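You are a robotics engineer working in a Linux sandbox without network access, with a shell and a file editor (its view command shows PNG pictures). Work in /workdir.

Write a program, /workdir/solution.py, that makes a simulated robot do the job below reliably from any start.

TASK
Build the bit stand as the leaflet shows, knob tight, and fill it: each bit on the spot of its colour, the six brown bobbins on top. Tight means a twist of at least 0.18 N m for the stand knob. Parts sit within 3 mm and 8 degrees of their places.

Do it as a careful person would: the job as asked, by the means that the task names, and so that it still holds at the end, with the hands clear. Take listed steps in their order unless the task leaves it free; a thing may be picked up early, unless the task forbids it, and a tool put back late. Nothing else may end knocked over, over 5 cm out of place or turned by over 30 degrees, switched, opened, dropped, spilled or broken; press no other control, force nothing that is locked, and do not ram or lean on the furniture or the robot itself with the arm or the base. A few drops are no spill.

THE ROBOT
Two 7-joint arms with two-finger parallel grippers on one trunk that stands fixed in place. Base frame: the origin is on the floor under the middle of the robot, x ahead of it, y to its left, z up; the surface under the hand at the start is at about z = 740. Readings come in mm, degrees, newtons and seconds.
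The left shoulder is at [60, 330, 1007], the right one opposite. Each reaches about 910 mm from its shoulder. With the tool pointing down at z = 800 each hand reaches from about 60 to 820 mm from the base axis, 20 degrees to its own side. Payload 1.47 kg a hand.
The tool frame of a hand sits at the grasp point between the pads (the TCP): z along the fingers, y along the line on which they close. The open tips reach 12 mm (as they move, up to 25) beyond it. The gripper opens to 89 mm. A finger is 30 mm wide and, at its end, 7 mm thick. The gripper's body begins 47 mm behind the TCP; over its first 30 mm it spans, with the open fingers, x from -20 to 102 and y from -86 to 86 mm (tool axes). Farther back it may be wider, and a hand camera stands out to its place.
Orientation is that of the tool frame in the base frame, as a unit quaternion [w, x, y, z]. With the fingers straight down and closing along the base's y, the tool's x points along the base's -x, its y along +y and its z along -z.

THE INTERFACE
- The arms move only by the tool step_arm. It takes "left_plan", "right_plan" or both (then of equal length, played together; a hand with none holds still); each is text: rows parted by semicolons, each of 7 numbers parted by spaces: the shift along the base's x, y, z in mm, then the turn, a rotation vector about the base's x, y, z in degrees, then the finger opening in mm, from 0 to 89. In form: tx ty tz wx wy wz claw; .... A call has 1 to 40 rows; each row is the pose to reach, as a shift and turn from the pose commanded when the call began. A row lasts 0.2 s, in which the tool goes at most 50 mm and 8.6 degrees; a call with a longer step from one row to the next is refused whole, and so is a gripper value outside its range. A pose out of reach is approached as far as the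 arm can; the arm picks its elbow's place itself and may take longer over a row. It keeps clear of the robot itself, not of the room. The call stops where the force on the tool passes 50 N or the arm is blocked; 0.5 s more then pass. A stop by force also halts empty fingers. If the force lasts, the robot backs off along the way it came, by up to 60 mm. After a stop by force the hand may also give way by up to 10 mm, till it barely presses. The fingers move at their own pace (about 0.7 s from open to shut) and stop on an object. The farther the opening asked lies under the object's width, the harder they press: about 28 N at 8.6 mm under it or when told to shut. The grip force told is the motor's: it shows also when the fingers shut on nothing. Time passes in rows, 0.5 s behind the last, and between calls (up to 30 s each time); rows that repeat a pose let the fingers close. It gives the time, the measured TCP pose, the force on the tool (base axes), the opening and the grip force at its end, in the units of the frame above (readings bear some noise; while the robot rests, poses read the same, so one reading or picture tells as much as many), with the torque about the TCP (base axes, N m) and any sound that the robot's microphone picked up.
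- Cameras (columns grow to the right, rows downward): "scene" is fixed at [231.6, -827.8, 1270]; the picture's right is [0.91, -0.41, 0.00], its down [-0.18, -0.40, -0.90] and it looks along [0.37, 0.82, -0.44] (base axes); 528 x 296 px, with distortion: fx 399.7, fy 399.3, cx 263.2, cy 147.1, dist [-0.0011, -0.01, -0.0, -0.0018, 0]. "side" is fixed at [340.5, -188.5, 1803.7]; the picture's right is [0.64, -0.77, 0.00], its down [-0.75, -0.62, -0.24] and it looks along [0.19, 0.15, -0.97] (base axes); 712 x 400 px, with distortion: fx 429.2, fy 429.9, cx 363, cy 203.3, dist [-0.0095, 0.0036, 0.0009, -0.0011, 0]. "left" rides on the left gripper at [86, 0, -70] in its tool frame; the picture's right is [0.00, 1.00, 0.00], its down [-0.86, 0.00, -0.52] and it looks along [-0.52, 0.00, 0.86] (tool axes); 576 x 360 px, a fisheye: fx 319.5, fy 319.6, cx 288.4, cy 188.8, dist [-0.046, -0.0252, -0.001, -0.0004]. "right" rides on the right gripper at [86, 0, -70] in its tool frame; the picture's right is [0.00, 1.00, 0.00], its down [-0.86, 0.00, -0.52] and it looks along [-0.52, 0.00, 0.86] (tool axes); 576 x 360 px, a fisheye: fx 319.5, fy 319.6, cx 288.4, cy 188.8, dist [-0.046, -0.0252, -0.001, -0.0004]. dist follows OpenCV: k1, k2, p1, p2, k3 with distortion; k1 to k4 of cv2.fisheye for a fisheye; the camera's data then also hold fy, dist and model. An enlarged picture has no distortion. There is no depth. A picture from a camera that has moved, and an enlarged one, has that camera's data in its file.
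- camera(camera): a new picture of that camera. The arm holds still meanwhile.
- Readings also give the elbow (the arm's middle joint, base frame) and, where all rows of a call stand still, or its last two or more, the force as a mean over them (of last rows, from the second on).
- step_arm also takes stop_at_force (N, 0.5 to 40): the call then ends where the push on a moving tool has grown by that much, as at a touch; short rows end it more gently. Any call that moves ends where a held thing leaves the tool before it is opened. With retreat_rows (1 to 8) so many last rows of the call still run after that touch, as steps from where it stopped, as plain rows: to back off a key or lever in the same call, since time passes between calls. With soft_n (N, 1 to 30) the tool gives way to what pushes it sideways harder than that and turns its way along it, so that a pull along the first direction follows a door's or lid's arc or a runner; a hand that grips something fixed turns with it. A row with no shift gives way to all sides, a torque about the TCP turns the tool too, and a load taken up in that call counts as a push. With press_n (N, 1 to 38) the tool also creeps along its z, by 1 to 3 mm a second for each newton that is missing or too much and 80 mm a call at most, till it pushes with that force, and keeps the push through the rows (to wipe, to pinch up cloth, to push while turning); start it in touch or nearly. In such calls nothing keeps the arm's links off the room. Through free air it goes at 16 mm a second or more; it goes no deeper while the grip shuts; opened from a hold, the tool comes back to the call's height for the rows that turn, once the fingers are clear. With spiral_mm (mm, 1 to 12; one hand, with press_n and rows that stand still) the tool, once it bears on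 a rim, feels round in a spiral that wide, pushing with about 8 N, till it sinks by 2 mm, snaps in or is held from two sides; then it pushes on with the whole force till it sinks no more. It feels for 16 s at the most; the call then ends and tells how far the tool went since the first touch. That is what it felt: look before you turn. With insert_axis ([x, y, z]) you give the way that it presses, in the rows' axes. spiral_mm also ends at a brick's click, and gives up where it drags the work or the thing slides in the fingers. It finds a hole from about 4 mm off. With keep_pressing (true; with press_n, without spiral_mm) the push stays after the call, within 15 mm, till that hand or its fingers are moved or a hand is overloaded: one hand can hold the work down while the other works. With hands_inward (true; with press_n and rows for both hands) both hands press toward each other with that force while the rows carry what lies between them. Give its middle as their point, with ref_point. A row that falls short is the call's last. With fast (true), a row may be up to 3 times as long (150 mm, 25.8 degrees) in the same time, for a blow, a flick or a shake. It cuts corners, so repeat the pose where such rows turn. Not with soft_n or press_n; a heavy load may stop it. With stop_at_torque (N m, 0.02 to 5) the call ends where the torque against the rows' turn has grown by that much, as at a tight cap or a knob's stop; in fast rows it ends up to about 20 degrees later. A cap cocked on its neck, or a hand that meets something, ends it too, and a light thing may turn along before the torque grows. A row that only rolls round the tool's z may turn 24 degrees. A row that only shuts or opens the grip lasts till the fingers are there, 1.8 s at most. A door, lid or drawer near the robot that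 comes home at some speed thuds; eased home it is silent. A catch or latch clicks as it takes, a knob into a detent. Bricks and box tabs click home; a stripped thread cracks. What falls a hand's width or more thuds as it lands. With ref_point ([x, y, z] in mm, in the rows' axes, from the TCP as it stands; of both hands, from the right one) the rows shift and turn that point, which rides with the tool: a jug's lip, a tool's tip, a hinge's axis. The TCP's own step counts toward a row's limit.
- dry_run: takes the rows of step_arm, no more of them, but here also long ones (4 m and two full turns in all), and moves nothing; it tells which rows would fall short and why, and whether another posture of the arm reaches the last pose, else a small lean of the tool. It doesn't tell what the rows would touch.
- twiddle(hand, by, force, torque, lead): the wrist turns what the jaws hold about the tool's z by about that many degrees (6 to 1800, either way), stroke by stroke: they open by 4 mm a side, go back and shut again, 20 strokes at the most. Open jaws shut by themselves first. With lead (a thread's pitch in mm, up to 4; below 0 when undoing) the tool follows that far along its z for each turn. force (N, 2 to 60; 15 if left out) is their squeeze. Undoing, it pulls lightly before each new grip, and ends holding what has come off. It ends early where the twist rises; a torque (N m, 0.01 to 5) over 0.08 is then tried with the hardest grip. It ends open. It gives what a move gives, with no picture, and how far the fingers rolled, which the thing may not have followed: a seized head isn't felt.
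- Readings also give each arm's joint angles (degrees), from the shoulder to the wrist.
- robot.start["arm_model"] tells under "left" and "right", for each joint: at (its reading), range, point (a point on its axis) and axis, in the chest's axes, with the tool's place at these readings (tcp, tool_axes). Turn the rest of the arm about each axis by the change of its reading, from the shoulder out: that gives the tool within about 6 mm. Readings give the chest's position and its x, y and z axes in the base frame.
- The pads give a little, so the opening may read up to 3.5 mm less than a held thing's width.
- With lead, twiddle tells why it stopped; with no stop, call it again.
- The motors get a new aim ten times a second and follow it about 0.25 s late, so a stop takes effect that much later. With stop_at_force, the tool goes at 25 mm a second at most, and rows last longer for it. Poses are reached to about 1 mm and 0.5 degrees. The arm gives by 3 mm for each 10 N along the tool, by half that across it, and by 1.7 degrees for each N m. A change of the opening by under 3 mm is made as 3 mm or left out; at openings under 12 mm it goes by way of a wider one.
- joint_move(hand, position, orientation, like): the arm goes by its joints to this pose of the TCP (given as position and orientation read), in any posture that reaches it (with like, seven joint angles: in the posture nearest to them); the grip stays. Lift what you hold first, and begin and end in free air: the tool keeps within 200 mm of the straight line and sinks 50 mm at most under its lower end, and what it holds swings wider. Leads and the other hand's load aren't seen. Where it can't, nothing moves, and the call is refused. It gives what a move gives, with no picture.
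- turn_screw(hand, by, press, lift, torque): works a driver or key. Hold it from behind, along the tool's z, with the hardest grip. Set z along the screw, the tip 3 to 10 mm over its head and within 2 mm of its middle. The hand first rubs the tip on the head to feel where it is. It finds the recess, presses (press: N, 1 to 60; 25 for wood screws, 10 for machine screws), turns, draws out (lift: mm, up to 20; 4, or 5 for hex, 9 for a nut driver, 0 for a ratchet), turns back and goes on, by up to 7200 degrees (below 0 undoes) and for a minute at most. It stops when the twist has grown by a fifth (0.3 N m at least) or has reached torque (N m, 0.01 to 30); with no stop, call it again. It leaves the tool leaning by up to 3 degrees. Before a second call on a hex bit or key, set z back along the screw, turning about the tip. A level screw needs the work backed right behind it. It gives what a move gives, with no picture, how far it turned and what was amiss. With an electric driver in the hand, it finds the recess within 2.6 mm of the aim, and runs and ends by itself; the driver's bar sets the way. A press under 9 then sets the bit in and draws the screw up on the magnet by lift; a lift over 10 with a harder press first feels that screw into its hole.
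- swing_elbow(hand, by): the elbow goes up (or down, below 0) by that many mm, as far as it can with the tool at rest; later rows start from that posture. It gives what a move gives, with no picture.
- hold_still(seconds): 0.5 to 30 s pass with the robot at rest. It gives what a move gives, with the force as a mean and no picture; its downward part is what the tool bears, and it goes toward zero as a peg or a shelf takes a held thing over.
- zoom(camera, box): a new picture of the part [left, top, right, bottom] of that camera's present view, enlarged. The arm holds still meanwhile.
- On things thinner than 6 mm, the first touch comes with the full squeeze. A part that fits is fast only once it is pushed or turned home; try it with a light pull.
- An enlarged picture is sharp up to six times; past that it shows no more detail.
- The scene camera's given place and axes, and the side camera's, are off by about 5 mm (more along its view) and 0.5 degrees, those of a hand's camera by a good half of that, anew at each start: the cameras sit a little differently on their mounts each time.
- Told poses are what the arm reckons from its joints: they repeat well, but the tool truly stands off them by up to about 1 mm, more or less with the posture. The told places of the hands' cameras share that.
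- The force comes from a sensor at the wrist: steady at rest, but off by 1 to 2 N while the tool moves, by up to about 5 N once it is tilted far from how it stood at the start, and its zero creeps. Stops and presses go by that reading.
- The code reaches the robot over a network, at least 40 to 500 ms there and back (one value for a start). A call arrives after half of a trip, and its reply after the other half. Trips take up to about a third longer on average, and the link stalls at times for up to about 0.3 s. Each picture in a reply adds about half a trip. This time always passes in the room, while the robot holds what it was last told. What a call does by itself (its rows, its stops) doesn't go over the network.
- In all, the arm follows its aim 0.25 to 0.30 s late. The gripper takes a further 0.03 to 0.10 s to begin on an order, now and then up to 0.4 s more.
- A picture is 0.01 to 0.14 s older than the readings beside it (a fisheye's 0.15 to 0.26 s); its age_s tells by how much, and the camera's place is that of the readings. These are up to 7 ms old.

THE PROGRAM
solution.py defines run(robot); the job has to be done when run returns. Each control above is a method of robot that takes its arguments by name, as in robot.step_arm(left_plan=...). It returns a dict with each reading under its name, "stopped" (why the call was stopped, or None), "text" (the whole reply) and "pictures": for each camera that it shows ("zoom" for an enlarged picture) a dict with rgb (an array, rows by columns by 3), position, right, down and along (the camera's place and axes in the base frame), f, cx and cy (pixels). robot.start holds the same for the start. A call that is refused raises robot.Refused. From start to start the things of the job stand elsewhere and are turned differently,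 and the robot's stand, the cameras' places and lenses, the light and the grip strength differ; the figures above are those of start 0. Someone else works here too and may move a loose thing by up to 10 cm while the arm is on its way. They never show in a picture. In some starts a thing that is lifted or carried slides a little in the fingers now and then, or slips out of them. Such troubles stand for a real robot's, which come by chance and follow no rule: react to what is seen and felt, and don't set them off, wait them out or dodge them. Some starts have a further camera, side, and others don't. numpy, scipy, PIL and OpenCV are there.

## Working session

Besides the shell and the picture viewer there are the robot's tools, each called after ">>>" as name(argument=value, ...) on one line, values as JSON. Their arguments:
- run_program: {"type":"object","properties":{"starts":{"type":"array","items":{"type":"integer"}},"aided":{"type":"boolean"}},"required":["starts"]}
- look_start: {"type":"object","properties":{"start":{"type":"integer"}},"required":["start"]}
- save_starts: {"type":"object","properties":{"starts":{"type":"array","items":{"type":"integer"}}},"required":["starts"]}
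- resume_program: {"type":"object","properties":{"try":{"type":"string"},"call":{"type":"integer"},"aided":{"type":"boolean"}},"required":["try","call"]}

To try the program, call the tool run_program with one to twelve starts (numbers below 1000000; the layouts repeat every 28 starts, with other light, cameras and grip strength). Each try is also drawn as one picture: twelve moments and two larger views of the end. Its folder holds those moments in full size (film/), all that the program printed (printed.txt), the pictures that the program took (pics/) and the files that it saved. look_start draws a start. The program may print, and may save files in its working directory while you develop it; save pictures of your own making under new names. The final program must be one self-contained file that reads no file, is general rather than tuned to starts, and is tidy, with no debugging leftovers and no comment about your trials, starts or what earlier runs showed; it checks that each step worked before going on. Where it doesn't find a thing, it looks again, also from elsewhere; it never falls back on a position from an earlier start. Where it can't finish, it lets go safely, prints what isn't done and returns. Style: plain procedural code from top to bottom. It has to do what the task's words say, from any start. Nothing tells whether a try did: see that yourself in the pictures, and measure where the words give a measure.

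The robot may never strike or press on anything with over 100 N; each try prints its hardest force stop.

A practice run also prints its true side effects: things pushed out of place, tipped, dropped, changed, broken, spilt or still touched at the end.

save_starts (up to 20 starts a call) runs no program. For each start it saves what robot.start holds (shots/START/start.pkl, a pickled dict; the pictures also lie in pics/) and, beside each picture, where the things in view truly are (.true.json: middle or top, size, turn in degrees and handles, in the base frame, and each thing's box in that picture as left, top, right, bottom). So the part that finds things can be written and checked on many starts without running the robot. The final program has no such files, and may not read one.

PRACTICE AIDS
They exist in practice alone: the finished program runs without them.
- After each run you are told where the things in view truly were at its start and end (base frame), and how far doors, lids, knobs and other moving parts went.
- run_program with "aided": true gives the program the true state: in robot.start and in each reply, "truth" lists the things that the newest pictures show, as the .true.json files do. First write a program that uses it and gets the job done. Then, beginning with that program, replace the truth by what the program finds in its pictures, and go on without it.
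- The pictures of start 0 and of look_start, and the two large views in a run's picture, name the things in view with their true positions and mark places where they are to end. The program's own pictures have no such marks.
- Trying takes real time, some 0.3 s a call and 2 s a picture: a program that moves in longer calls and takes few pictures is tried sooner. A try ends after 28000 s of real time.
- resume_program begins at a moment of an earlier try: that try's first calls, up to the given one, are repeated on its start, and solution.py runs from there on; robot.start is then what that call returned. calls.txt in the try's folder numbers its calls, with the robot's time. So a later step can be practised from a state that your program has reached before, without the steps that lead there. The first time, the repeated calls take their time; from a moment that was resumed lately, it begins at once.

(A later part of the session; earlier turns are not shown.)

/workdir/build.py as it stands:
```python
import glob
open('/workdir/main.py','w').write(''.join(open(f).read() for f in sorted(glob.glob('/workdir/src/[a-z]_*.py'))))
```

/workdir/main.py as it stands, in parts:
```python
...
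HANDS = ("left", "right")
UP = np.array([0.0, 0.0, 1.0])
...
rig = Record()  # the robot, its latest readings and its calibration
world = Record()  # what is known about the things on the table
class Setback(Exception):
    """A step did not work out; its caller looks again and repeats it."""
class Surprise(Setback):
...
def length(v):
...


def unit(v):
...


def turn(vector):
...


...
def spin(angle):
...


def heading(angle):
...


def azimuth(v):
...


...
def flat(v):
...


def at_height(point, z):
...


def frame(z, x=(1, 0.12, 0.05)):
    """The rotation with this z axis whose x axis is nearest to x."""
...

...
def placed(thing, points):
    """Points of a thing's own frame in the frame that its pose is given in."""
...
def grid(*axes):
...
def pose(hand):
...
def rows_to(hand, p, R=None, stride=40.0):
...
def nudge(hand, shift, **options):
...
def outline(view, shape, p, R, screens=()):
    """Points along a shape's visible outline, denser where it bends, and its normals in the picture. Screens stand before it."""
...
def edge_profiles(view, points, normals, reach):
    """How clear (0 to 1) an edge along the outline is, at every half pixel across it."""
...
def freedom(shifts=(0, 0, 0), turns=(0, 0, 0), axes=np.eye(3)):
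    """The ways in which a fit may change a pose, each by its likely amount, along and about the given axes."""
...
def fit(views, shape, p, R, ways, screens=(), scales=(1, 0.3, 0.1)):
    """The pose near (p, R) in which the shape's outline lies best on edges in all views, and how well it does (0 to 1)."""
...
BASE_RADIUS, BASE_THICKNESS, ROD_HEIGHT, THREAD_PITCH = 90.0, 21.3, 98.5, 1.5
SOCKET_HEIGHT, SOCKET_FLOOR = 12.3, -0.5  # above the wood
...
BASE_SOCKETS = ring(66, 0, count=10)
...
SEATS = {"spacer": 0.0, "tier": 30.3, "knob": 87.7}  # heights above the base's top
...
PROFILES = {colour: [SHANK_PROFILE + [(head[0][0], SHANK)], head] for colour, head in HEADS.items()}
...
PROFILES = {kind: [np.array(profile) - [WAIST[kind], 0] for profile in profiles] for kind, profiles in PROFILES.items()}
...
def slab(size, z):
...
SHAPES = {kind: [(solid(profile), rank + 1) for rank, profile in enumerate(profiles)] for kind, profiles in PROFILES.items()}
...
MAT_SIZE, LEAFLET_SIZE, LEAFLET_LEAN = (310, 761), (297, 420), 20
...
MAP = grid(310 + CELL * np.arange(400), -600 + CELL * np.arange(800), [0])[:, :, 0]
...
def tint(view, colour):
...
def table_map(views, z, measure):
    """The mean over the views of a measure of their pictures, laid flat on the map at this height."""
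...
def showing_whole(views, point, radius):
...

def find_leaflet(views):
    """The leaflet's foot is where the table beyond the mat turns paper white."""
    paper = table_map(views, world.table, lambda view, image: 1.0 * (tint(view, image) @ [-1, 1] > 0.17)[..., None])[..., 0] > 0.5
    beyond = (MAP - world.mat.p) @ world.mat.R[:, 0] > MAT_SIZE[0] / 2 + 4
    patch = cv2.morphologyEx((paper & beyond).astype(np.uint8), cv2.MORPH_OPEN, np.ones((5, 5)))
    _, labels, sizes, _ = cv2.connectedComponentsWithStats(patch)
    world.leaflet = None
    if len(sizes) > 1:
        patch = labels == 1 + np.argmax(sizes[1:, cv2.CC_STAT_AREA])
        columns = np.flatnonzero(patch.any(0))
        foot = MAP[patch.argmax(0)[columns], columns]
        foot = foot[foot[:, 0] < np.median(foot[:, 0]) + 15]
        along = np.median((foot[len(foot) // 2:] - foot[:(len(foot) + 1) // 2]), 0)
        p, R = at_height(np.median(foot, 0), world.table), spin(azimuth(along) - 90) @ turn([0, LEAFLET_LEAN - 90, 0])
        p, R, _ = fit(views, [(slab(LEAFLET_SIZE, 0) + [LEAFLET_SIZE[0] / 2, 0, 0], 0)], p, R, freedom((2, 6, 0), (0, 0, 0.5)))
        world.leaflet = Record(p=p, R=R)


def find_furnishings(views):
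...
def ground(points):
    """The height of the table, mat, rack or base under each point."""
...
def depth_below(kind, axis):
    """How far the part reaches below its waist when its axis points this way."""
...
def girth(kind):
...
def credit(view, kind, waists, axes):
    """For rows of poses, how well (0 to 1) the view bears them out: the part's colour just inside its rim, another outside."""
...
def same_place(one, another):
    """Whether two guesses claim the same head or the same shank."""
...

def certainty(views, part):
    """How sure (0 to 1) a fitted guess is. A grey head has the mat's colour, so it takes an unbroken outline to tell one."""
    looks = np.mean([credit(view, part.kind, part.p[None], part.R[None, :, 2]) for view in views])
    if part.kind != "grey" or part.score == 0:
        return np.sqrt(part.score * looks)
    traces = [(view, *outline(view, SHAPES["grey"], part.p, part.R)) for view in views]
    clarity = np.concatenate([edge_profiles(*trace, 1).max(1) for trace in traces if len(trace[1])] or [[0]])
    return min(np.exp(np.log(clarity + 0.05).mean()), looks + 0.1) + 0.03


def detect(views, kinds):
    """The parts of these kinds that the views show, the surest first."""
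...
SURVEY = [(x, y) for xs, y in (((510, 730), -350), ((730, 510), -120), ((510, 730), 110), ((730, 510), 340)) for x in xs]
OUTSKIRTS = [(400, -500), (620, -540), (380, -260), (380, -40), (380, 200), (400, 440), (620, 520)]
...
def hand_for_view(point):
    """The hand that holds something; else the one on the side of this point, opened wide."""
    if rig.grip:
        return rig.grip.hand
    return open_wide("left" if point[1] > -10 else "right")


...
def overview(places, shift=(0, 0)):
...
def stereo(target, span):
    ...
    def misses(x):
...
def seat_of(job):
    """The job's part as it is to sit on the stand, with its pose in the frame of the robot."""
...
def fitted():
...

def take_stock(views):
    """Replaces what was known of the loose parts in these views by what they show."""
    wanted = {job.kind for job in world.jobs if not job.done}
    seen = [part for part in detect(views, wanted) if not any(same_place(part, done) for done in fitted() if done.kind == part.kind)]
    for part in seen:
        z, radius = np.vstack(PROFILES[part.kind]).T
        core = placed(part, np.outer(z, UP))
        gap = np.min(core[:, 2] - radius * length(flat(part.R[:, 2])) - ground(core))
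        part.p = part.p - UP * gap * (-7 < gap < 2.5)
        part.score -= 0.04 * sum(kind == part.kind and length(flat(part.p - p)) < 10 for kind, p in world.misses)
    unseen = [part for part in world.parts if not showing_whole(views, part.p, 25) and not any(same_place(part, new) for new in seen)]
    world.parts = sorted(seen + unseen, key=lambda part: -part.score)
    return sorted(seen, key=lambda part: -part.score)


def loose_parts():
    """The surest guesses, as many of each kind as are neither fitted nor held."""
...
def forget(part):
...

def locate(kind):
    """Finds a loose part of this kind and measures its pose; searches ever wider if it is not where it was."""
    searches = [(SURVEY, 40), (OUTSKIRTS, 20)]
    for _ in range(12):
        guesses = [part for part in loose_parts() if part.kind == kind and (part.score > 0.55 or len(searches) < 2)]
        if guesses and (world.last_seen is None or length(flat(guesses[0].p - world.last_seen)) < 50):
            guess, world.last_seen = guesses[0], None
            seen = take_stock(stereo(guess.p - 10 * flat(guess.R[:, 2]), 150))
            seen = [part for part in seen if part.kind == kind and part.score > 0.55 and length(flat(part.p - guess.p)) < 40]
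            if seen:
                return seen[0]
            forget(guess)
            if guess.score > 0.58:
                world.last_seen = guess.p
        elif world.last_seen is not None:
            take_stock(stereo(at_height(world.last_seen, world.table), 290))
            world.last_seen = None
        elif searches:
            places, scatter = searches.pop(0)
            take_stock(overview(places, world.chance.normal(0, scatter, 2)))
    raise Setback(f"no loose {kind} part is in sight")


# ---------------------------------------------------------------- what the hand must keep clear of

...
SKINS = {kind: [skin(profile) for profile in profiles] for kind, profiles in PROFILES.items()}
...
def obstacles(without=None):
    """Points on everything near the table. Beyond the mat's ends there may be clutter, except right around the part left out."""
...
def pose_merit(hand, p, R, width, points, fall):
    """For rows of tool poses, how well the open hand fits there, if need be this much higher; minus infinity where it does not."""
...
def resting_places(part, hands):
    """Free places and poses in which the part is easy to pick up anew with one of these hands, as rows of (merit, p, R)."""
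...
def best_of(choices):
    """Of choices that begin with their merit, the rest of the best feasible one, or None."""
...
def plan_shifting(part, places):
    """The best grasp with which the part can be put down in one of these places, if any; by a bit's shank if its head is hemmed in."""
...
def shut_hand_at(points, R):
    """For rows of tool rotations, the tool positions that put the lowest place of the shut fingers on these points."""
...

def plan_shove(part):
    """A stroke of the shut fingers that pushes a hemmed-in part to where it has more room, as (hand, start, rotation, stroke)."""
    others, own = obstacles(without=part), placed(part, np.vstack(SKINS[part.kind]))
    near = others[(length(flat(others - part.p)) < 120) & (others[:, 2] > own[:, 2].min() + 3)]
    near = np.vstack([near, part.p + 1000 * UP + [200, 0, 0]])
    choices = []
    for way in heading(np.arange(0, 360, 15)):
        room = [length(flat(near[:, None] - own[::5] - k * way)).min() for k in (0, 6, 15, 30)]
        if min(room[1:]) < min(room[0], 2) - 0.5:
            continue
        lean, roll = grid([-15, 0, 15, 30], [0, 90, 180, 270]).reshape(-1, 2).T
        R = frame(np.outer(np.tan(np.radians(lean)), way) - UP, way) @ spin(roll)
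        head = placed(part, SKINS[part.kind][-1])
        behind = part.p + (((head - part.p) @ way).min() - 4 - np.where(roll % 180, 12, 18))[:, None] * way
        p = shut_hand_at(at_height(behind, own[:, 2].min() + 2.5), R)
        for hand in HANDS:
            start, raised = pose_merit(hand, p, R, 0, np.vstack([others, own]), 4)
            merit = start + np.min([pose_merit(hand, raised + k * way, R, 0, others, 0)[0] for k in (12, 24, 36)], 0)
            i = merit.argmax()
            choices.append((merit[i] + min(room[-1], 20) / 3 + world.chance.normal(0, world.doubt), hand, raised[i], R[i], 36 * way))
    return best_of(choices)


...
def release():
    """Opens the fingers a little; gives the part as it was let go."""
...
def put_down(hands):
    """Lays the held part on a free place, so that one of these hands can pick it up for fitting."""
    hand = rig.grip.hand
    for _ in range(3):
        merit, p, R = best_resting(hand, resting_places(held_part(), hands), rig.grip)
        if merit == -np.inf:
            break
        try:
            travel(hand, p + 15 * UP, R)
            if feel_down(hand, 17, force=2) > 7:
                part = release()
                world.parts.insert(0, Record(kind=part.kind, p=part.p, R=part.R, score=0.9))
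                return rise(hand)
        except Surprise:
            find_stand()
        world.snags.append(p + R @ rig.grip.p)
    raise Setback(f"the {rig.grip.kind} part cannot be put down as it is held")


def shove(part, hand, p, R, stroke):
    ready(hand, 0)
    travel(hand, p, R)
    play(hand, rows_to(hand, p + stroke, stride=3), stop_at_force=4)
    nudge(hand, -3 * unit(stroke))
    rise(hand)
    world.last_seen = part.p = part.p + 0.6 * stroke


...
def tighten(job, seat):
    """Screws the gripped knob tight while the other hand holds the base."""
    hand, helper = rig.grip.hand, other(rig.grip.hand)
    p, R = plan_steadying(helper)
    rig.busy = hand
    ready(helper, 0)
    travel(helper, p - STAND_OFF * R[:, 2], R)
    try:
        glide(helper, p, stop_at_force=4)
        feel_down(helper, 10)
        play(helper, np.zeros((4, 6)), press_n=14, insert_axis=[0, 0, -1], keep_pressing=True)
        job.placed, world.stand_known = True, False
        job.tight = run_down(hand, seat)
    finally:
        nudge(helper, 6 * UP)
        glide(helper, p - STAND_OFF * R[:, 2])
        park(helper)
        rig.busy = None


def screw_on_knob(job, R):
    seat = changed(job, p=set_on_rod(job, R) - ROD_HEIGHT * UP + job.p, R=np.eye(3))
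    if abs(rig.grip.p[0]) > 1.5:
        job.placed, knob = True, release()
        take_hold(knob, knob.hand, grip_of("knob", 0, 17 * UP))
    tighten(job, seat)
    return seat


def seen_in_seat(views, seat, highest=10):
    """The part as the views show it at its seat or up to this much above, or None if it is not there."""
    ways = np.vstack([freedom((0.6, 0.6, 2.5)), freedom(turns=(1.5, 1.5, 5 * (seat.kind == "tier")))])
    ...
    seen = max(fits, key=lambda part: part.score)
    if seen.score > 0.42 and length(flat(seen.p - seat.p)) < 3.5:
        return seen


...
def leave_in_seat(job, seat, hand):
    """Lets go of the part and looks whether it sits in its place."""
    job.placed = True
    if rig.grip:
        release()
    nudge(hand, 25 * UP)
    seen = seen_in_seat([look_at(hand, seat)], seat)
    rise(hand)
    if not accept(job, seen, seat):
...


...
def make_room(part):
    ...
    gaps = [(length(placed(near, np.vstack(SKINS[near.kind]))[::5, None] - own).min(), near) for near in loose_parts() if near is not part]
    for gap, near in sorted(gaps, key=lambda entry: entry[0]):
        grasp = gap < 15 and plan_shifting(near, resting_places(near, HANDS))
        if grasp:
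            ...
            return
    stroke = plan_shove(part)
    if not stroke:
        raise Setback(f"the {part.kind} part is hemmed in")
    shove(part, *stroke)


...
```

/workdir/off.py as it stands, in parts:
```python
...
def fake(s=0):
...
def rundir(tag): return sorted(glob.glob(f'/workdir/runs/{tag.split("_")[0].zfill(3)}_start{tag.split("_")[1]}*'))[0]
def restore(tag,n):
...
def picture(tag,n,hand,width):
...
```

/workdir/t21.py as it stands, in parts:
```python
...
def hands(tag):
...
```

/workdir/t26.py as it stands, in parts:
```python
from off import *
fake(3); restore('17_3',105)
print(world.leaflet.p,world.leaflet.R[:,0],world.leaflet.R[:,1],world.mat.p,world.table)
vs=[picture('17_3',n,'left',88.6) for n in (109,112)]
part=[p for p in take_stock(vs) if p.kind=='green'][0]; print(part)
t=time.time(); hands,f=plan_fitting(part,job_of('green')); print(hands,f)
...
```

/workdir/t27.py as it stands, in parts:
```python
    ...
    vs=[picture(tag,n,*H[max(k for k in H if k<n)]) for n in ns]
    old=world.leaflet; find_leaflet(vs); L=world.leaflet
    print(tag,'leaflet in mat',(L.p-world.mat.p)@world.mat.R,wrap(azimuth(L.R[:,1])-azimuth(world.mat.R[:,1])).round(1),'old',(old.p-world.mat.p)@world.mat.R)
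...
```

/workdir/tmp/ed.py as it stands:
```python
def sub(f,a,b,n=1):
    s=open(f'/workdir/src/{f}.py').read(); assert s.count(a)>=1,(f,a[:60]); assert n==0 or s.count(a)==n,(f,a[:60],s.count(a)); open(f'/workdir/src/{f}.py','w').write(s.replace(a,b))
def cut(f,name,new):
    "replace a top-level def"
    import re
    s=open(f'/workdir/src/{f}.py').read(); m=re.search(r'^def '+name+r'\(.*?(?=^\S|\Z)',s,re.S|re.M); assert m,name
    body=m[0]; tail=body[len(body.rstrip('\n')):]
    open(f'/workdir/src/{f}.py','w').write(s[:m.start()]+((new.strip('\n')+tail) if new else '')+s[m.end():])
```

View /workdir/tmp/m.png

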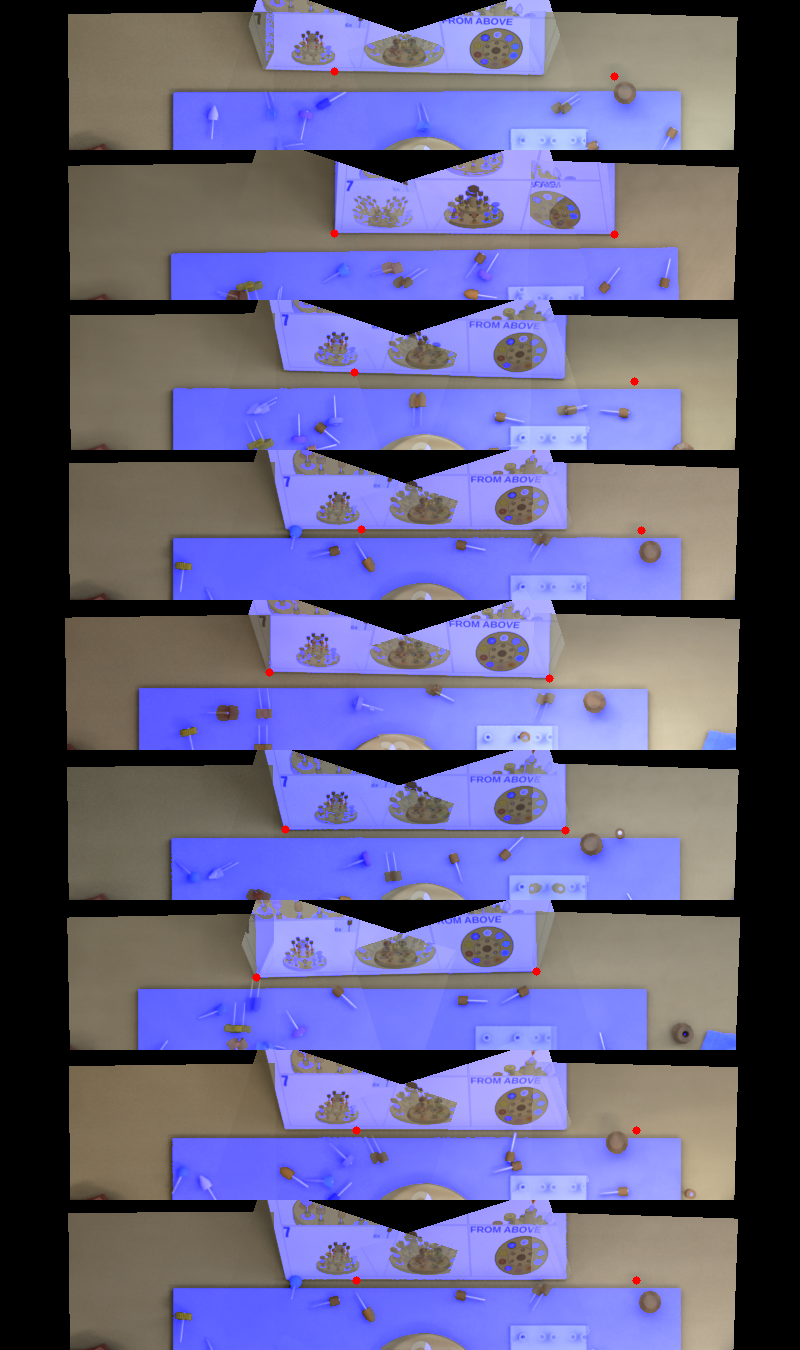

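```bash
cd /workdir/tmp && cat > e1.py <<'EOF'
from ed import *
cut('e_scene','find_leaflet','''
def find_leaflet(views):
    """The leaflet's foot is where the table beyond the mat turns paper white."""
    paper = table_map(views, world.table, lambda view, image: 1.0 * (tint(view, image) @ [-1, 1] > 0.17)[..., None])[..., 0] > 0.5
    beyond = (MAP - world.mat.p) @ world.mat.R[:, 0] > MAT_SIZE[0] / 2 + 4
    patch = cv2.morphologyEx((paper & beyond).astype(np.uint8), cv2.MORPH_OPEN, np.ones((3, 5)))
    columns = np.flatnonzero(patch.sum(0) > 4)
    foot = MAP[patch.argmax(0)[columns], columns]
    world.leaflet = None
    if len(foot) > 100:
        foot = foot[np.abs(foot[:, 0] - np.median(foot[:, 0])) < 15]
        windows = np.abs(foot[:, 1] - MAP[0, :, 1:2]) < LEAFLET_SIZE[1] / 2
        middle = MAP[0, windows.sum(1) == windows.sum(1).max(), 1].mean()
        along = np.median(foot[len(foot) // 2:] - foot[:(len(foot) + 1) // 2], 0)
        p, R = np.array([np.median(foot[:, 0]), middle, world.table]), spin(azimuth(along) - 90) @ turn([0, LEAFLET_LEAN - 90, 0])
        p, R, _ = fit(views, [(slab(LEAFLET_SIZE, 0) + [LEAFLET_SIZE[0] / 2, 0, 0], 0)], p, R, freedom((2, 6, 0), (0, 0, 0.5)))
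        world.leaflet = Record(p=p, R=R)
''')
EOF
python e1.py; cd .. && python build.py; python t27.py; sed -i "s/restore('17_3',105)/restore('17_3',105); world.leaflet.p[1]=-46/" t26.py; python t26.py
```

```text
17_0 leaflet in mat [185.73  34.39  -9.  ] -1.2 old [183.53 -71.08  -9.  ]
18_1 leaflet in mat [180.28 -77.85  -9.  ] -0.9 old [180.28 -77.85  -9.  ]
17_2 leaflet in mat [178.26   0.43  -9.  ] -1.8 old [ 174.95 -103.75   -9.  ]
17_3 leaflet in mat [169.18  -0.69  -9.  ] -0.1 old [ 169.06 -111.53   -9.  ]
17_5 leaflet in mat [177.14 -23.34  -9.  ] -1.2 old [177.14 -23.34  -9.  ]
17_7 leaflet in mat [168.84  -1.41  -9.  ] -0.1 old [168.84  -1.41  -9.  ]
17_9 leaflet in mat [178.17  -5.16  -9.  ] 1.3 old [178.17  -5.16  -9.  ]
20_12 leaflet in mat [169.14  -0.24  -9.  ] -0.2 old [ 168.89 -104.43   -9.  ]
20_3 leaflet in mat [168.86  -1.76  -9.  ] -0.1 old [ 168.62 -106.6    -9.  ]
[789.96 -46.   739.81] [ 0.34 -0.    0.94] [0. 1. 0.] [620.88 -40.71 748.81] 739.8074124369102
namespace(kind='green', p=array([785.74, 154.88, 748.09]), R=array([[ 0.64,  0.16,  0.75],
       [ 0.28, -0.96, -0.04],
       [ 0.71,  0.24, -0.66]]), score=np.float64(0.626799834505155))
['left', 'right'] None
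('left', namespace(kind='green', p=array([ 3.5 ,  0.  , 37.45]), R=array([[ 0.87,  0.  ,  0.5 ],
       [ 0.  ,  1.  ,  0.  ],
       [-0.5 ,  0.  ,  0.87]]), lean=np.int64(-150), station=-19, width=2.9), array([770.23, 159.68, 782.02]), array([[ 0.94,  0.12,  0.33],
       [ 0.18, -0.97, -0.14],
       [ 0.3 ,  0.19, -0.93]])) 1.6669063568115234
[  6.28 200.88   6.98]
left -0.8 -165 -19 [765.34 155.84 780.57] [ 0.56 -0.03 -0.83] [ 0.83 -0.04  0.56]
left -1.7 -150 -19 [770.23 159.68 782.02] [ 0.33 -0.14 -0.93] [0.94 0.18 0.3 ]
left -1.6 -135 -19 [758.98 158.58 779.48] [ 0.09 -0.27 -0.96] [0.97 0.22 0.03]
left -2.0 135 -19 [759.12 157.79 779.68] [ 0.07 -0.19 -0.98] [-0.99 -0.14 -0.05]
left -1.9 150 -19 [756.2  156.28 777.59] [ 0.32 -0.02 -0.95] [-0.95  0.04 -0.32]
left -1.2 165 -19 [765.34 155.84 780.57] [ 0.56 -0.03 -0.83] [-0.83  0.04 -0.56]
left 0.4 180 -19 [760.39 156.08 778.3 ] [ 0.75 -0.04 -0.66] [ 0.66 -0.03  0.75]
left 1.2 -165 -27 [760.99 156.05 783.35] [ 0.56 -0.03 -0.83] [ 0.83 -0.04  0.56]
left 1.0 -150 -27 [754.21 157.64 779.86] [ 0.34 -0.21 -0.92] [0.92 0.29 0.27]
left 1.0 -135 -27 [755.18 158.49 781.93] [ 0.09 -0.27 -0.96] [0.97 0.22 0.03]
left 0.7 135 -27 [755.37 157.06 782.22] [ 0.07 -0.1  -0.99] [-1.   -0.05 -0.06]
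left 1.0 150 -27 [753.83 156.39 781.46] [ 0.32 -0.02 -0.95] [-0.95  0.04 -0.32]
left 0.9 165 -27 [756.01 156.29 780.01] [ 0.56 -0.03 -0.83] [-0.83  0.04 -0.56]
left 2.0 180 -27 [758.88 156.15 779.62] [ 0.75 -0.04 -0.66] [ 0.66 -0.03  0.75]
right -1.4 165 -19 [757.4  157.57 777.32] [ 0.89  0.06 -0.46] [0.41 0.35 0.84]
right 0.1 165 -27 [755.49 157.14 777.33] [ 0.89  0.06 -0.46] [0.41 0.35 0.84]
```

```bash
cd /workdir/tmp && cat > e1.py <<'EOF'
from ed import *
cut('g_plan','plan_shove','''
def ways_out(part, others):
    """The best few pushes that take a part's head past these points to more room, as (merit, direction, distance)."""
    floor = part.p[2] - depth_below(part.kind, part.R[:, 2])
    near = others[(others[:, 2] > floor + 3) & (others[:, 2] < floor + 40)]
    steps, found = np.arange(0, 440, 6), []
    for way in heading(azimuth(world.mat.R[:, 0]) + np.arange(0, 360, 15)):
        path = part.p + np.outer(steps, way)
        room = length(near[:, :2] - path[:, None, :2]).min(1) - girth(part.kind) / 2
        passable = np.cumprod((room > min(room[0], 1) - 3.5) & (ground(path) <= max(floor + 3, ground(part.p))))
        merit = np.where(passable & (steps >= 12), np.minimum(room, 20) / 3 - steps / 100, -np.inf)
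        if merit.max() > -np.inf:
            found.append((merit.max() + world.chance.normal(0, world.doubt), way, steps[merit.argmax()]))
    return sorted(found, key=lambda push: -push[0])[:10]


def plan_shove(part):
    """A stroke of the shut fingers that frees a hemmed-in part, as (hand, start, rotation, stroke)."""
    others, own, head = obstacles(without=part), placed(part, np.vstack(SKINS[part.kind])), placed(part, SKINS[part.kind][-1])
    low, high = head[:, 2].min() + 2.5, head[:, 2].max() - 2.5
    lean, sideways, roll = grid([-15, 0, 20], [-40, -25, 0, 25, 40], [0, 90, 180, 270]).reshape(-1, 3).T
    choices = []
    for gain, way, distance in ways_out(part, others):
        slopes = np.tan(np.radians([lean, sideways])).T
        R = frame(slopes @ [way, np.cross(UP, way)] - UP, way) @ spin(roll)
        behind = part.p + (((head - part.p) @ way).min() - 4 - np.where(roll % 180, 12, 18))[:, None] * way
        p, stroke = shut_hand_at(at_height(behind, low), R), (distance + 8) * way
        for hand in HANDS:
            merit, raised = pose_merit(hand, p, R, 0, np.vstack([others, own]), high - low)
            merit -= 3 * (raised - p)[:, 2] / (high - low)
            for share in np.linspace(0, 1, 2 + distance // 30)[1:]:
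                rows = np.flatnonzero(merit > -np.inf)
                if len(rows):
                    merit[rows] = np.minimum(merit[rows], pose_merit(hand, raised[rows] + share * stroke, R[rows], 0, others, 0.5)[0])
            choices.append((merit.max() + gain, hand, raised[merit.argmax()], R[merit.argmax()], stroke))
    return best_of(choices)
''')
sub('h_act','''rows_to(hand, p + stroke, stride=3)''','''rows_to(hand, p + stroke, stride=4)''')
sub('h_act','''    world.last_seen = part.p = part.p + 0.6 * stroke
''','''''')
sub('h_act','''    nudge(hand, -3 * unit(stroke))
''','''    world.last_seen = part.p = part.p + flat(pose(hand)[0] - p) - 6 * unit(stroke)
    nudge(hand, -3 * unit(stroke))
''')
EOF
python e1.py; cd .. && python build.py; python ov.py 17 2; ls runs/017_start2/state; cat > t28.py <<'EOF'
from off import *
from t21 import hands
import os
tag='17_2'
fake(2); restore(tag,70); H=hands(tag)
ns=[int(f[:4]) for f in sorted(os.listdir(rundir(tag)+'/dbg')) if 'peer' in f and 20<int(f[:4])<50]
find_leaflet([picture(tag,n,*H[max(k for k in H if k<n)]) for n in ns]); L=world.leaflet
restore(tag,1000); world.leaflet=L; world.doubt=0
part=[p for p in world.parts if p.kind=='grey'][0]; print(part,(part.p-L.p)@L.R,(part.p-world.mat.p)@world.mat.R)
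for kind,x in (('grey',None),('brown',7),('brown',12),('blue',8),('white',9)):
    if x:
        part.kind=kind; part.R=frame([0,1,0]); part.p=placed(world.mat,np.array([155+x,0,-9+girth(kind)/2]))
    for i in range(4):
        t=time.time(); g=plan_shifting(part,resting_places(part,HANDS))
        if g: print(kind,'GRASP',g[0],g[1].lean,g[1].station,g[1].p,g[2],g[3][:,2]); break
        s=plan_shove(part); print(kind,part.p,s and (s[0],s[1],s[2][:,2],s[2][:,1],s[3]),time.time()-t)
        if not s: print([(round(m,1),w,d) for m,w,d in ways_out(part,obstacles(part))]); break
        part.p=part.p+s[3]-8*unit(s[3])
EOF
python t28.py
```

```text
017_start2  grey@67 [grey bit is not right in its place]@123@165 [grey bit is not right in its place]@221 [grey part is hemmed in] green@284 blue@316 orange@353@378 pink@415@439 grey@475 [grey part is hemmed in]@483 [grey part is hemmed in]@489 [grey part is hemmed in]@495 [grey part is hemmed in]@501 [grey part is hemmed in] [dev.Cut: too many setbacks] END calls 507 real 1096 cpu 104 

123.pkl
165.pkl
221.pkl
284.pkl
316.pkl
353.pkl
378.pkl
415.pkl
439.pkl
475.pkl
483.pkl
489.pkl
495.pkl
501.pkl
67.pkl
namespace(kind='grey', p=array([785.93, -52.14, 751.71]), R=array([[ 0.99, -0.07, -0.15],
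       [-0.12,  0.29, -0.95],
       [ 0.11,  0.96,  0.27]]), score=np.float64(0.6371433466628993)) [  7.03 -14.41  14.32] [166.76 -13.62   2.51]
grey [785.93 -52.14 751.71] ('right', array([774.32, -23.92, 776.88]), array([ 0.41,  0.11, -0.91]), array([-0.88, -0.24, -0.42]), array([  5.19, -19.31,   0.  ])) 1.4743149280548096
grey [789.05 -63.73 751.71] None 1.6295311450958252
[(np.float64(0.2), array([-0.26,  0.97,  0.  ]), np.int64(12)), (np.float64(-0.3), array([-0.26, -0.97,  0.  ]), np.int64(12)), (np.float64(-0.6), array([-0.5 , -0.87,  0.  ]), np.int64(12)), (np.float64(-0.8), array([-0.5 ,  0.87,  0.  ]), np.int64(12)), (np.float64(-0.8), array([-0.,  1.,  0.]), np.int64(30)), (np.float64(-1.2), array([ 0., -1.,  0.]), np.int64(18)), (np.float64(-1.6), array([-0.71, -0.71,  0.  ]), np.int64(12)), (np.float64(-1.7), array([-0.71,  0.71,  0.  ]), np.int64(12)), (np.float64(-1.7), array([0.26, 0.97, 0.  ]), np.int64(12)), (np.float64(-2.0), array([-0.87,  0.5 ,  0.  ]), np.int64(12))]
brown [781.16 -38.53 746.7 ] ('right', array([776.33,  -2.59, 773.86]), array([ 0.41,  0.24, -0.88]), array([-0.91, -0.  , -0.42]), array([  0.02, -20.  ,   0.  ])) 1.2763848304748535
brown [781.17 -50.53 746.7 ] ('right', array([776.34, -14.59, 773.86]), array([ 0.41,  0.24, -0.88]), array([-0.91, -0.  , -0.42]), array([  0.03, -32.  ,   0.  ])) 1.259932041168213
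brown [781.19 -74.53 746.7 ] ('right', array([776.36, -38.59, 773.86]), array([ 0.41,  0.24, -0.88]), array([-0.91, -0.  , -0.42]), array([  0.03, -32.  ,   0.  ])) 1.221052885055542
brown [781.22 -98.53 746.7 ] ('right', array([776.38, -62.59, 773.86]), array([ 0.41,  0.24, -0.88]), array([-0.91, -0.  , -0.42]), array([  0.02, -26.  ,   0.  ])) 1.2214124202728271
brown [786.16 -38.52 746.7 ] None 1.67378830909729
[(np.float64(1.7), array([-0.,  1.,  0.]), np.int64(18)), (np.float64(1.4), array([ 0., -1.,  0.]), np.int64(12)), (np.float64(0.9), array([-0.26, -0.97,  0.  ]), np.int64(12)), (np.float64(0.9), array([-0.26,  0.97,  0.  ]), np.int64(12)), (np.float64(0.5), array([0.26, 0.97, 0.  ]), np.int64(12)), (np.float64(0.4), array([ 0.26, -0.97,  0.  ]), np.int64(12)), (np.float64(-0.1), array([-0.5 , -0.87,  0.  ]), np.int64(12)), (np.float64(-0.1), array([-0.5 ,  0.87,  0.  ]), np.int64(12)), (np.float64(-0.5), array([0.5 , 0.87, 0.  ]), np.int64(12)), (np.float64(-0.6), array([ 0.5 , -0.87,  0.  ]), np.int64(12))]
blue [782.16 -38.53 748.1 ] ('right', array([777.33,  -1.19, 773.86]), array([ 0.41,  0.24, -0.88]), array([-0.91, -0.  , -0.42]), array([  0.02, -20.  ,   0.  ])) 1.8620250225067139
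blue [782.17 -50.53 748.1 ] ('right', array([777.34, -13.19, 773.86]), array([ 0.41,  0.24, -0.88]), array([-0.91, -0.  , -0.42]), array([  0.03, -32.  ,   0.  ])) 1.8485095500946045
blue [782.19 -74.53 748.1 ] ('right', array([777.36, -37.19, 773.86]), array([ 0.41,  0.24, -0.88]), array([-0.91, -0.  , -0.42]), array([  0.03, -32.  ,   0.  ])) 1.754868984222412
blue [782.22 -98.53 748.1 ] ('right', array([777.38, -61.19, 773.86]), array([ 0.41,  0.24, -0.88]), array([-0.91, -0.  , -0.42]), array([  0.02, -26.  ,   0.  ])) 1.6935272216796875
white [783.16 -38.53 747.2 ] ('left', array([778.12,  -6.33, 774.08]), array([ 0.4 , -0.31, -0.86]), array([-0.91, -0.  , -0.42]), array([  0.02, -20.  ,   0.  ])) 1.7784810066223145
white [783.17 -50.53 747.2 ] ('left', array([778.13, -18.33, 774.08]), array([ 0.4 , -0.31, -0.86]), array([-0.91, -0.  , -0.42]), array([  0.03, -32.  ,   0.  ])) 1.7627332210540771
white [783.19 -74.53 747.2 ] ('left', array([778.15, -42.33, 774.08]), array([ 0.4 , -0.31, -0.86]), array([-0.91, -0.  , -0.42]), array([  0.03, -32.  ,   0.  ])) 1.6689941883087158
white [783.22 -98.53 747.2 ] ('right', array([778.17, -66.33, 774.08]), array([ 0.4 , -0.31, -0.86]), array([0.91, 0.  , 0.42]), array([  0.02, -26.  ,   0.  ])) 1.5297229290008545
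```

```bash
cd /workdir/tmp && cat > e1.py <<'EOF'
from ed import *
cut('g_plan','ways_out','''
def ways_out(part, others):
    """The best few pushes that take a part's head past these points to a less crowded place, as (merit, direction, distance)."""
    floor = part.p[2] - depth_below(part.kind, part.R[:, 2])
    near = others[(others[:, 2] > floor + 3) & (others[:, 2] < floor + 40)]
    steps, found = np.arange(0, 440, 6), []
    for way in heading(azimuth(world.mat.R[:, 0]) + np.arange(0, 360, 15)):
        path = part.p + np.outer(steps, way)
        gaps = length(near[:, :2] - path[:, None, :2]) - girth(part.kind) / 2
        passable = np.cumprod((gaps.min(1) > min(gaps[0].min(), 1) - 3.5) & (ground(path) <= max(floor + 3, ground(part.p))))
        crowding = 0.01 + np.sum(np.maximum(1 - gaps / 20, 0) ** 2, 1)
        relief = passable * (1 - crowding / crowding[0])
        merit = np.where(relief > 0.5, 8 * relief - steps / 80, -np.inf)
        if merit.max() > -np.inf:
            found.append((merit.max() + world.chance.normal(0, world.doubt), way, steps[merit.argmax()]))
    return sorted(found, key=lambda push: -push[0])[:8]
''')
sub('g_plan','''    lean, sideways, roll = grid([-15, 0, 20], [-40, -25, 0, 25, 40], [0, 90, 180, 270]).reshape(-1, 3).T
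''','''    lean, sideways, roll, aside = grid([-15, 0, 20], [-40, -25, 0, 25, 40], [0, 90, 180, 270], [-5, 0, 5]).reshape(-1, 4).T
''')
sub('g_plan','''        slopes = np.tan(np.radians([lean, sideways])).T
        R = frame(slopes @ [way, np.cross(UP, way)] - UP, way) @ spin(roll)
        behind = part.p + (((head - part.p) @ way).min() - 4 - np.where(roll % 180, 12, 18))[:, None] * way
''','''        axes = np.array([way, np.cross(UP, way)])
        R = frame(np.tan(np.radians([lean, sideways])).T @ axes - UP, way) @ spin(roll)
        behind = part.p + np.c_[((head - part.p) @ way).min() - 4 - np.where(roll % 180, 12, 18), aside] @ axes
''')
sub('g_plan','''            merit -= 3 * (raised - p)[:, 2] / (high - low)
            for share in np.linspace(0, 1, 2 + distance // 30)[1:]:
                rows = np.flatnonzero(merit > -np.inf)
                if len(rows):
                    merit[rows] = np.minimum(merit[rows], pose_merit(hand, raised[rows] + share * stroke, R[rows], 0, others, 0.5)[0])
''','''            for share in np.linspace(0, 1, 2 + distance // 30)[1:]:
                rows = np.flatnonzero(merit > -np.inf)
                if len(rows):
                    merit[rows] = np.minimum(merit[rows], pose_merit(hand, raised[rows] + share * stroke, R[rows], 0, others, 0.5)[0])
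            merit -= 3 * (raised - p)[:, 2] / (high - low) + np.abs(aside) / 5 + (roll % 180 == 0)
''')
EOF
python e1.py; cd .. && python build.py; python t28.py | cut -c1-260
```

```text
namespace(kind='grey', p=array([785.93, -52.14, 751.71]), R=array([[ 0.99, -0.07, -0.15],
       [-0.12,  0.29, -0.95],
       [ 0.11,  0.96,  0.27]]), score=np.float64(0.6371433466628993)) [  7.03 -14.41  14.32] [166.76 -13.62   2.51]
grey [785.93 -52.14 751.71] None 1.2763032913208008
[(np.float64(2.5), array([-0.,  1.,  0.]), np.int64(252))]
brown [781.16 -38.53 746.7 ] None 1.3225159645080566
[(np.float64(2.1), array([-0.,  1.,  0.]), np.int64(396)), (np.float64(2.1), array([ 0., -1.,  0.]), np.int64(396))]
brown [786.16 -38.52 746.7 ] None 1.4685404300689697
[(np.float64(2.6), array([-0.,  1.,  0.]), np.int64(396)), (np.float64(2.6), array([ 0., -1.,  0.]), np.int64(396))]
blue [782.16 -38.53 748.1 ] None 1.2749099731445312
[(np.float64(2.1), array([-0.,  1.,  0.]), np.int64(396)), (np.float64(2.1), array([ 0., -1.,  0.]), np.int64(396))]
white [783.16 -38.53 747.2 ] None 1.3857405185699463
[(np.float64(2.3), array([-0.,  1.,  0.]), np.int64(396)), (np.float64(2.3), array([ 0., -1.,  0.]), np.int64(396))]
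```

```bash
cd /workdir/tmp && cat > e1.py <<'EOF'
from ed import *
sub('g_plan','''np.where(relief > 0.5, 8 * relief - steps / 80, -np.inf)''','''np.where(relief > 0.35, 8 * relief - steps / 50, -np.inf)''')
sub('g_plan','''way, steps[merit.argmax()]))''','''way, min(steps[merit.argmax()], 90)))''')
EOF
python e1.py; cd .. && python build.py; sed -i 's/for i in range(4)/for i in range(7)/' t28.py; python t28.py | sed 's/array//g' | cut -c1-200
```

```text
namespace(kind='grey', p=([785.93, -52.14, 751.71]), R=([[ 0.99, -0.07, -0.15],
       [-0.12,  0.29, -0.95],
       [ 0.11,  0.96,  0.27]]), score=np.float64(0.6371433466628993)) [  7.03 -14.41  14.32] [166.76 -13.62   2.51]
grey [785.93 -52.14 751.71] ('right', ([777.07, -80.31, 772.58]), ([ 0.42,  0.  , -0.91]), ([0.91, 0.  , 0.42]), ([-0.09, 98.  ,  0.  ])) 1.1849660873413086
grey [785.86  37.86 751.71] ('left', ([781.09,   2.26, 773.86]), ([ 0.41, -0.24, -0.88]), ([0.91, 0.  , 0.42]), ([-0.09, 98.  ,  0.  ])) 1.2509522438049316
grey [785.78 127.86 751.71] ('left', ([781.01,  92.26, 773.86]), ([ 0.41, -0.24, -0.88]), ([0.91, 0.  , 0.42]), ([-0.07, 80.  ,  0.  ])) 1.2217748165130615
grey GRASP left -60 -19 [29.45  0.   12.5 ] [786.39 225.52 770.81] [ 0.15  0.23 -0.96]
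brown [781.16 -38.53 746.7 ] ('right', ([776.33,  -2.59, 773.86]), ([ 0.41,  0.24, -0.88]), ([-0.91, -0.  , -0.42]), ([  0.09, -98.  ,   0.  ])) 1.253068208694458
brown [ 781.24 -128.53  746.7 ] None 1.2789862155914307
[(np.float64(6.9), ([ 0.97, -0.26,  0.  ]), np.int64(48)), (np.float64(1.2), ([ 0., -1.,  0.]), 90), (np.float64(-1.0), ([-0.,  1.,  0.]), 90)]
brown [786.16 -38.52 746.7 ] ('right', ([776.33,  -2.59, 773.86]), ([ 0.41,  0.24, -0.88]), ([-0.91, -0.  , -0.42]), ([  0.09, -98.  ,   0.  ])) 1.4962093830108643
brown [ 786.24 -128.52  746.7 ] None 1.620429515838623
[(np.float64(3.3), ([ 0., -1.,  0.]), 90), (np.float64(2.7), ([-0.97, -0.26,  0.  ]), np.int64(12)), (np.float64(2.3), ([-0.26,  0.97,  0.  ]), np.int64(30)), (np.float64(0.6), ([-0.,  1.,  0.]), 90)]
blue [782.16 -38.53 748.1 ] ('right', ([777.33,  -1.19, 773.86]), ([ 0.41,  0.24, -0.88]), ([-0.91, -0.  , -0.42]), ([  0.09, -98.  ,   0.  ])) 1.4008216857910156
blue [ 782.24 -128.53  748.1 ] ('right', ([770.8 , -90.26, 774.8 ]), ([ 0.63,  0.2 , -0.75]), ([-0.77, -0.  , -0.64]), ([  0.09, -98.  ,   0.  ])) 1.375763177871704
blue [ 782.32 -218.53  748.1 ] ('right', ([ 767.1 , -188.64,  773.83]), ([ 0.64,  0.  , -0.77]), ([-0.77, -0.  , -0.64]), ([  0.05, -62.  ,   0.  ])) 1.313878059387207
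blue [ 782.37 -272.53  748.1 ] ('right', ([ 763.12, -258.35,  777.94]), ([ 0.45,  0.45, -0.77]), ([ 0.71, -0.71,  0.  ]), ([ 22.65, -22.61,   0.  ])) 2.3173985481262207
blue GRASP right 105 0 [11.  0. 21.] [ 796.31 -284.29  771.03] [ 0.13  0.26 -0.96]
white [783.16 -38.53 747.2 ] ('right', ([778.32,   6.41, 773.86]), ([ 0.41,  0.24, -0.88]), ([-0.91, -0.  , -0.42]), ([  0.09, -98.  ,   0.  ])) 1.3743934631347656
white [ 783.24 -128.53  747.2 ] ('right', ([771.8 , -82.66, 774.8 ]), ([ 0.63,  0.2 , -0.75]), ([-0.77, -0.  , -0.64]), ([  0.09, -98.  ,   0.  ])) 1.4030041694641113
white [ 783.32 -218.53  747.2 ] ('right', ([ 766.55, -187.59,  775.  ]), ([ 0.62, -0.27, -0.74]), ([0.77, 0.  , 0.64]), ([  0.05, -62.  ,   0.  ])) 1.3593735694885254
white [ 783.37 -272.53  747.2 ] ('right', ([ 765.08, -251.3 ,  778.29]), ([ 0.3 ,  0.3 , -0.91]), ([-0.71,  0.71, -0.  ]), ([ 22.65, -22.61,   0.  ])) 1.8735039234161377
white GRASP right -90 0 [ 6.  0. 21.] [ 797.59 -295.48  768.02] [ 0.13  0.   -0.99]
```

```bash
cd /workdir/tmp && cat > e1.py <<'EOF'
from ed import *
cut('f_survey','take_stock','''
def take_stock(views):
    """Replaces what was known of the loose parts in these views by what they show; trusts a guess less where it has failed before."""
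    wanted, spots = {job.kind for job in world.jobs if not job.done}, placed(world.base, BASE_SOCKETS + 5 * UP)
    seen = [part for part in detect(views, wanted) if length(part.p - spots).min() > 9
            and not any(same_place(part, done) for done in fitted() if done.kind == part.kind)]
    for part in seen:
        z, radius = np.vstack(PROFILES[part.kind]).T
        core = placed(part, np.outer(z, UP))
        gap = np.min(core[:, 2] - radius * length(flat(part.R[:, 2])) - ground(core))
        part.p = part.p - UP * gap * (-7 < gap < 2.5)
        part.trust = part.score - 0.04 * sum(kind == part.kind and length(flat(part.p - p)) < 10 for kind, p in world.misses)
    unseen = [part for part in world.parts if not showing_whole(views, part.p, 25) and not any(same_place(part, new) for new in seen)]
    world.parts = sorted(seen + unseen, key=lambda part: -part.trust)
    return sorted(seen, key=lambda part: -part.trust)
''')
cut('f_survey','locate','''
def locate(kind):
    """Finds a loose part of this kind and measures its pose; searches ever wider if it is not where it was."""
    searches, tries = [(SURVEY, 40), (OUTSKIRTS, 20)], 0
    while True:
        guess = next((part for part in loose_parts() if part.kind == kind and (part.trust > 0.55 or len(searches) < 2)), None)
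        if guess and tries < 4 and (world.last_seen is None or length(flat(guess.p - world.last_seen)) < 50):
            world.last_seen, tries = None, tries + 1
            for part in take_stock(stereo(guess.p - 10 * flat(guess.R[:, 2]), 150)):
                if part.kind == kind and part.score > 0.55 and length(flat(part.p - guess.p)) < 40:
                    return part
            forget(guess)
            world.misses.append((kind, guess.p))
            if guess.trust > 0.58:
                world.last_seen = guess.p
        elif world.last_seen is not None:
            around, world.last_seen = world.last_seen, None
            take_stock(stereo(at_height(around, world.table), 290))
        elif searches:
            (places, scatter), tries = searches.pop(0), 0
            take_stock(overview(places, world.chance.normal(0, scatter, 2)))
        else:
            raise Setback(f"no loose {kind} part is in sight")
''')
sub('h_act','''R=part.R, score=0.9))''','''R=part.R, trust=0.9))''')
sub('i_job','''    for gap, near in sorted(gaps, key=lambda entry: entry[0]):
        grasp = gap < 15 and''','''    stroke = plan_shove(part)
    for gap, near in sorted(gaps, key=lambda entry: entry[0]):
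        grasp = gap < (15 if stroke else 60) and''')
sub('i_job','''    stroke = plan_shove(part)
    if not stroke:''','''    if not stroke:''')
sub('h_act','''        if merit == -np.inf:
            raise Setback(f"the {job.name} cannot be fitted as it is held")
''','''        if merit == -np.inf:
            raise Setback(f"the {job.name} cannot be fitted as it is held")
        job.placed = True
''')
sub('h_act','''        job.placed, knob = True, release()''','''        knob = release()''')
sub('h_act','''        job.placed, world.stand_known = True, False''','''        world.stand_known = False''')
sub('h_act','''    job.placed = True
    if rig.grip:
        release()
    nudge''','''    if rig.grip:
        release()
    nudge''')
EOF
python e1.py; cd .. && sed -i 's/\bplaced=False/tried=False/; s/job\.placed/job.tried/g' src/*.py && grep -n "tried" src/*.py; python build.py; cat > t29.py <<'EOF'
from off import *
from t21 import hands
import os
# false and true scores of seen_in_seat on pictures of the stand from above
for tag in ['17_2','17_7','17_9','17_0','17_3']:
    fake(int(tag.split('_')[1])); H=hands(tag)
    L=open(rundir(tag)+'/log.txt').read()
    for a,b in sorted(set(re.findall(r'fit find_base n\[(\d+), (\d+)\]',L)))[:3]:
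        a,b=int(a),int(b); restore(tag,b+1)
        vs=[picture(tag,n,*H[max(k for k in H if k<n)]) for n in (a,b)]
        out=[]
        for job in world.jobs[:13]:
            seat=seat_of(job); highest = ROD_HEIGHT - SEATS[job.kind] if job.kind in SEATS else SOCKET_HEIGHT
            s=seen_in_seat(vs,seat,highest)
            out.append(f"{job.kind}{'*' if job.done else ''}:"+(f'{s.score*100:.0f}/{(s.p-seat.p)[2]:.0f}' if s else '-'))
        print(tag,a,' '.join(out))
EOF
python t29.py
```

```text
src/h_act.py:421:        job.tried = True
src/i_job.py:11:    return [changed(job, p=job.p + WAIST[job.kind] * UP, R=np.eye(3), tried=False, tight=False, done=False, rounds=0, setbacks=0)
src/i_job.py:36:    part = inspect(job) if job.tried else None
src/i_job.py:39:    job.tried = bool(part)
src/i_job.py:43:        if job.tried and not fitting:
src/i_job.py:55:    if job.tried:
17_2 120 grey:- green:- blue:44/5 orange:- pink:- purple:42/15 red:- yellow:- black:- white:- spacer:- tier:- knob:-
17_2 218 grey:- green:- blue:42/4 orange:- pink:- purple:44/-2 red:44/-5 yellow:- black:- white:- spacer:- tier:- knob:-
17_7 128 grey:69/-2 green:- blue:45/-2 orange:- pink:- purple:- red:- yellow:- black:- white:- spacer:- tier:- knob:-
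17_7 201 grey*:69/-2 green:65/-3 blue:44/-0 orange:- pink:- purple:- red:- yellow:- black:- white:- spacer:- tier:- knob:-
17_7 242 grey*:70/-2 green:58/-1 blue:43/8 orange:- pink:- purple:- red:43/-6 yellow:- black:- white:- spacer:- tier:- knob:-
17_9 192 grey*:51/-1 green*:68/-2 blue:82/-1 orange:- pink:- purple:- red:- yellow:- black:- white:- spacer:- tier:- knob:-
17_0 205 grey*:67/-1 green*:62/-2 blue:76/-1 orange:- pink:- purple:- red:- yellow:- black:- white:- spacer:- tier:- knob:-
17_0 410 grey*:70/-1 green*:61/-2 blue*:79/-1 orange*:73/-1 pink*:68/0 purple*:73/-0 red:- yellow:- black:- white:- spacer:- tier:- knob:-
17_0 431 grey*:69/-2 green*:59/-3 blue*:78/-2 orange*:72/-2 pink*:69/-2 purple*:70/1 red:- yellow:- black:- white:- spacer:- tier:- knob:-
17_3 120 grey*:67/-1 green:- blue:46/2 orange:- pink:- purple:- red:- yellow:- black:- white:- spacer:- tier:- knob:-
17_3 139 grey*:68/-0 green:- blue:43/7 orange:- pink:- purple:- red:- yellow:- black:- white:- spacer:- tier:- knob:-
```

```bash
cd /workdir/tmp && cat > e1.py <<'EOF'
from ed import *
cut('e_scene','certainty','''
def wholeness(views, part, screens=()):
    """How well (0 to 1) the part's outline lies on edges all the way round."""
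    traces = [(view, *outline(view, SHAPES[part.kind], part.p, part.R, screens)) for view in views]
    clarity = np.concatenate([edge_profiles(*trace, 1).max(1) for trace in traces if len(trace[1])] or [[0]])
    return np.exp(np.log(clarity + 0.05).mean())


def certainty(views, part):
    """How sure (0 to 1) a fitted guess is. A grey head has the mat's colour, so it takes an unbroken outline to tell one."""
    looks = np.mean([credit(view, part.kind, part.p[None], part.R[None, :, 2]) for view in views])
    return min(wholeness(views, part), looks + 0.1) + 0.03 if part.kind == "grey" else np.sqrt(part.score * looks)
''')
sub('h_act','''    if seen.score > 0.42 and length''','''    seen.whole=wholeness(views, seen, screens)
    if seen.score > 0.36 and length''')
EOF
python e1.py; cd .. && python build.py; sed -i "s|f'{s.score\*100:.0f}/{(s.p-seat.p)\[2\]:.0f}'|f'{s.score*100:.0f}/{s.whole*100:.0f}'|; s/for tag in \['17_2','17_7','17_9','17_0','17_3'\]/for tag in ['17_2','17_7','17_9','17_0','17_3','17_5','15_0']/; s/)))\[:3\]/)))[-3:]/; s/world.jobs\[:13\]/world.jobs/" t29.py; python t29.py | sed 's/ [a-z]*:-//g'
```

```text
17_2 120 blue:44/39 purple:42/39 red:39/37 brown:44/39 brown:39/40 brown:43/35
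17_2 218 blue:42/41 purple:44/44 red:44/47 brown:47/44
17_7 242 grey*:70/76 green:58/71 blue:43/38 orange:42/47 pink:36/32 purple:39/38 red:43/47 brown:39/34 brown:42/38
17_7 282 grey*:67/74 green:51/54 blue:44/39 purple:38/34 red:38/38 brown:45/40 brown:43/44
17_7 333 grey*:77/85 green:74/83 purple:38/40 yellow:47/40 brown:43/36
17_9 192 grey*:51/58 green*:68/74 blue:82/89 red:40/37 brown:45/48 brown:50/54
17_0 431 grey*:69/79 green*:59/70 blue*:78/86 orange*:72/82 pink*:69/79 purple*:70/81 brown:39/30 brown:39/35
17_0 517 grey*:69/78 green*:60/69 blue*:77/84 orange*:75/82 pink*:69/79 purple*:73/80 red:40/41 yellow*:73/79 black:87/88 brown:45/44
17_0 629 grey*:74/79 green*:66/70 blue*:76/83 orange*:80/85 pink*:71/81 purple*:78/85 red:50/57 yellow*:74/82 black*:90/95 white*:77/81
17_3 120 grey*:67/73 blue:46/40 purple:38/40 red:37/44 brown:44/41 brown:45/45
17_3 139 grey*:68/75 blue:43/38 orange:38/51 pink:39/40 purple:38/38 brown:38/36 brown:38/43 brown:45/48
17_5 196 grey*:76/80 green*:67/76 blue:79/86 red:46/48 yellow:42/34 brown:39/31
17_5 744 grey*:75/81 green*:68/77 blue*:79/86 orange*:72/78 pink*:76/86 purple*:78/85 red*:70/78 yellow*:74/84 black*:88/94 white*:82/86 spacer*:75/79 tier*:77/85 knob*:73/86 brown:46/45
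17_5 768 grey*:74/82 green*:67/76 blue*:79/86 orange*:72/75 pink*:76/83 purple*:78/86 red*:65/73 yellow*:73/82 black*:88/94 white*:79/85 spacer*:- tier*:78/85 knob*:74/87 brown:48/47
15_0 188 red:37/34 yellow:44/42 spacer*:60/59 tier*:56/61 knob:49/61 brown:44/35 brown:47/48
```

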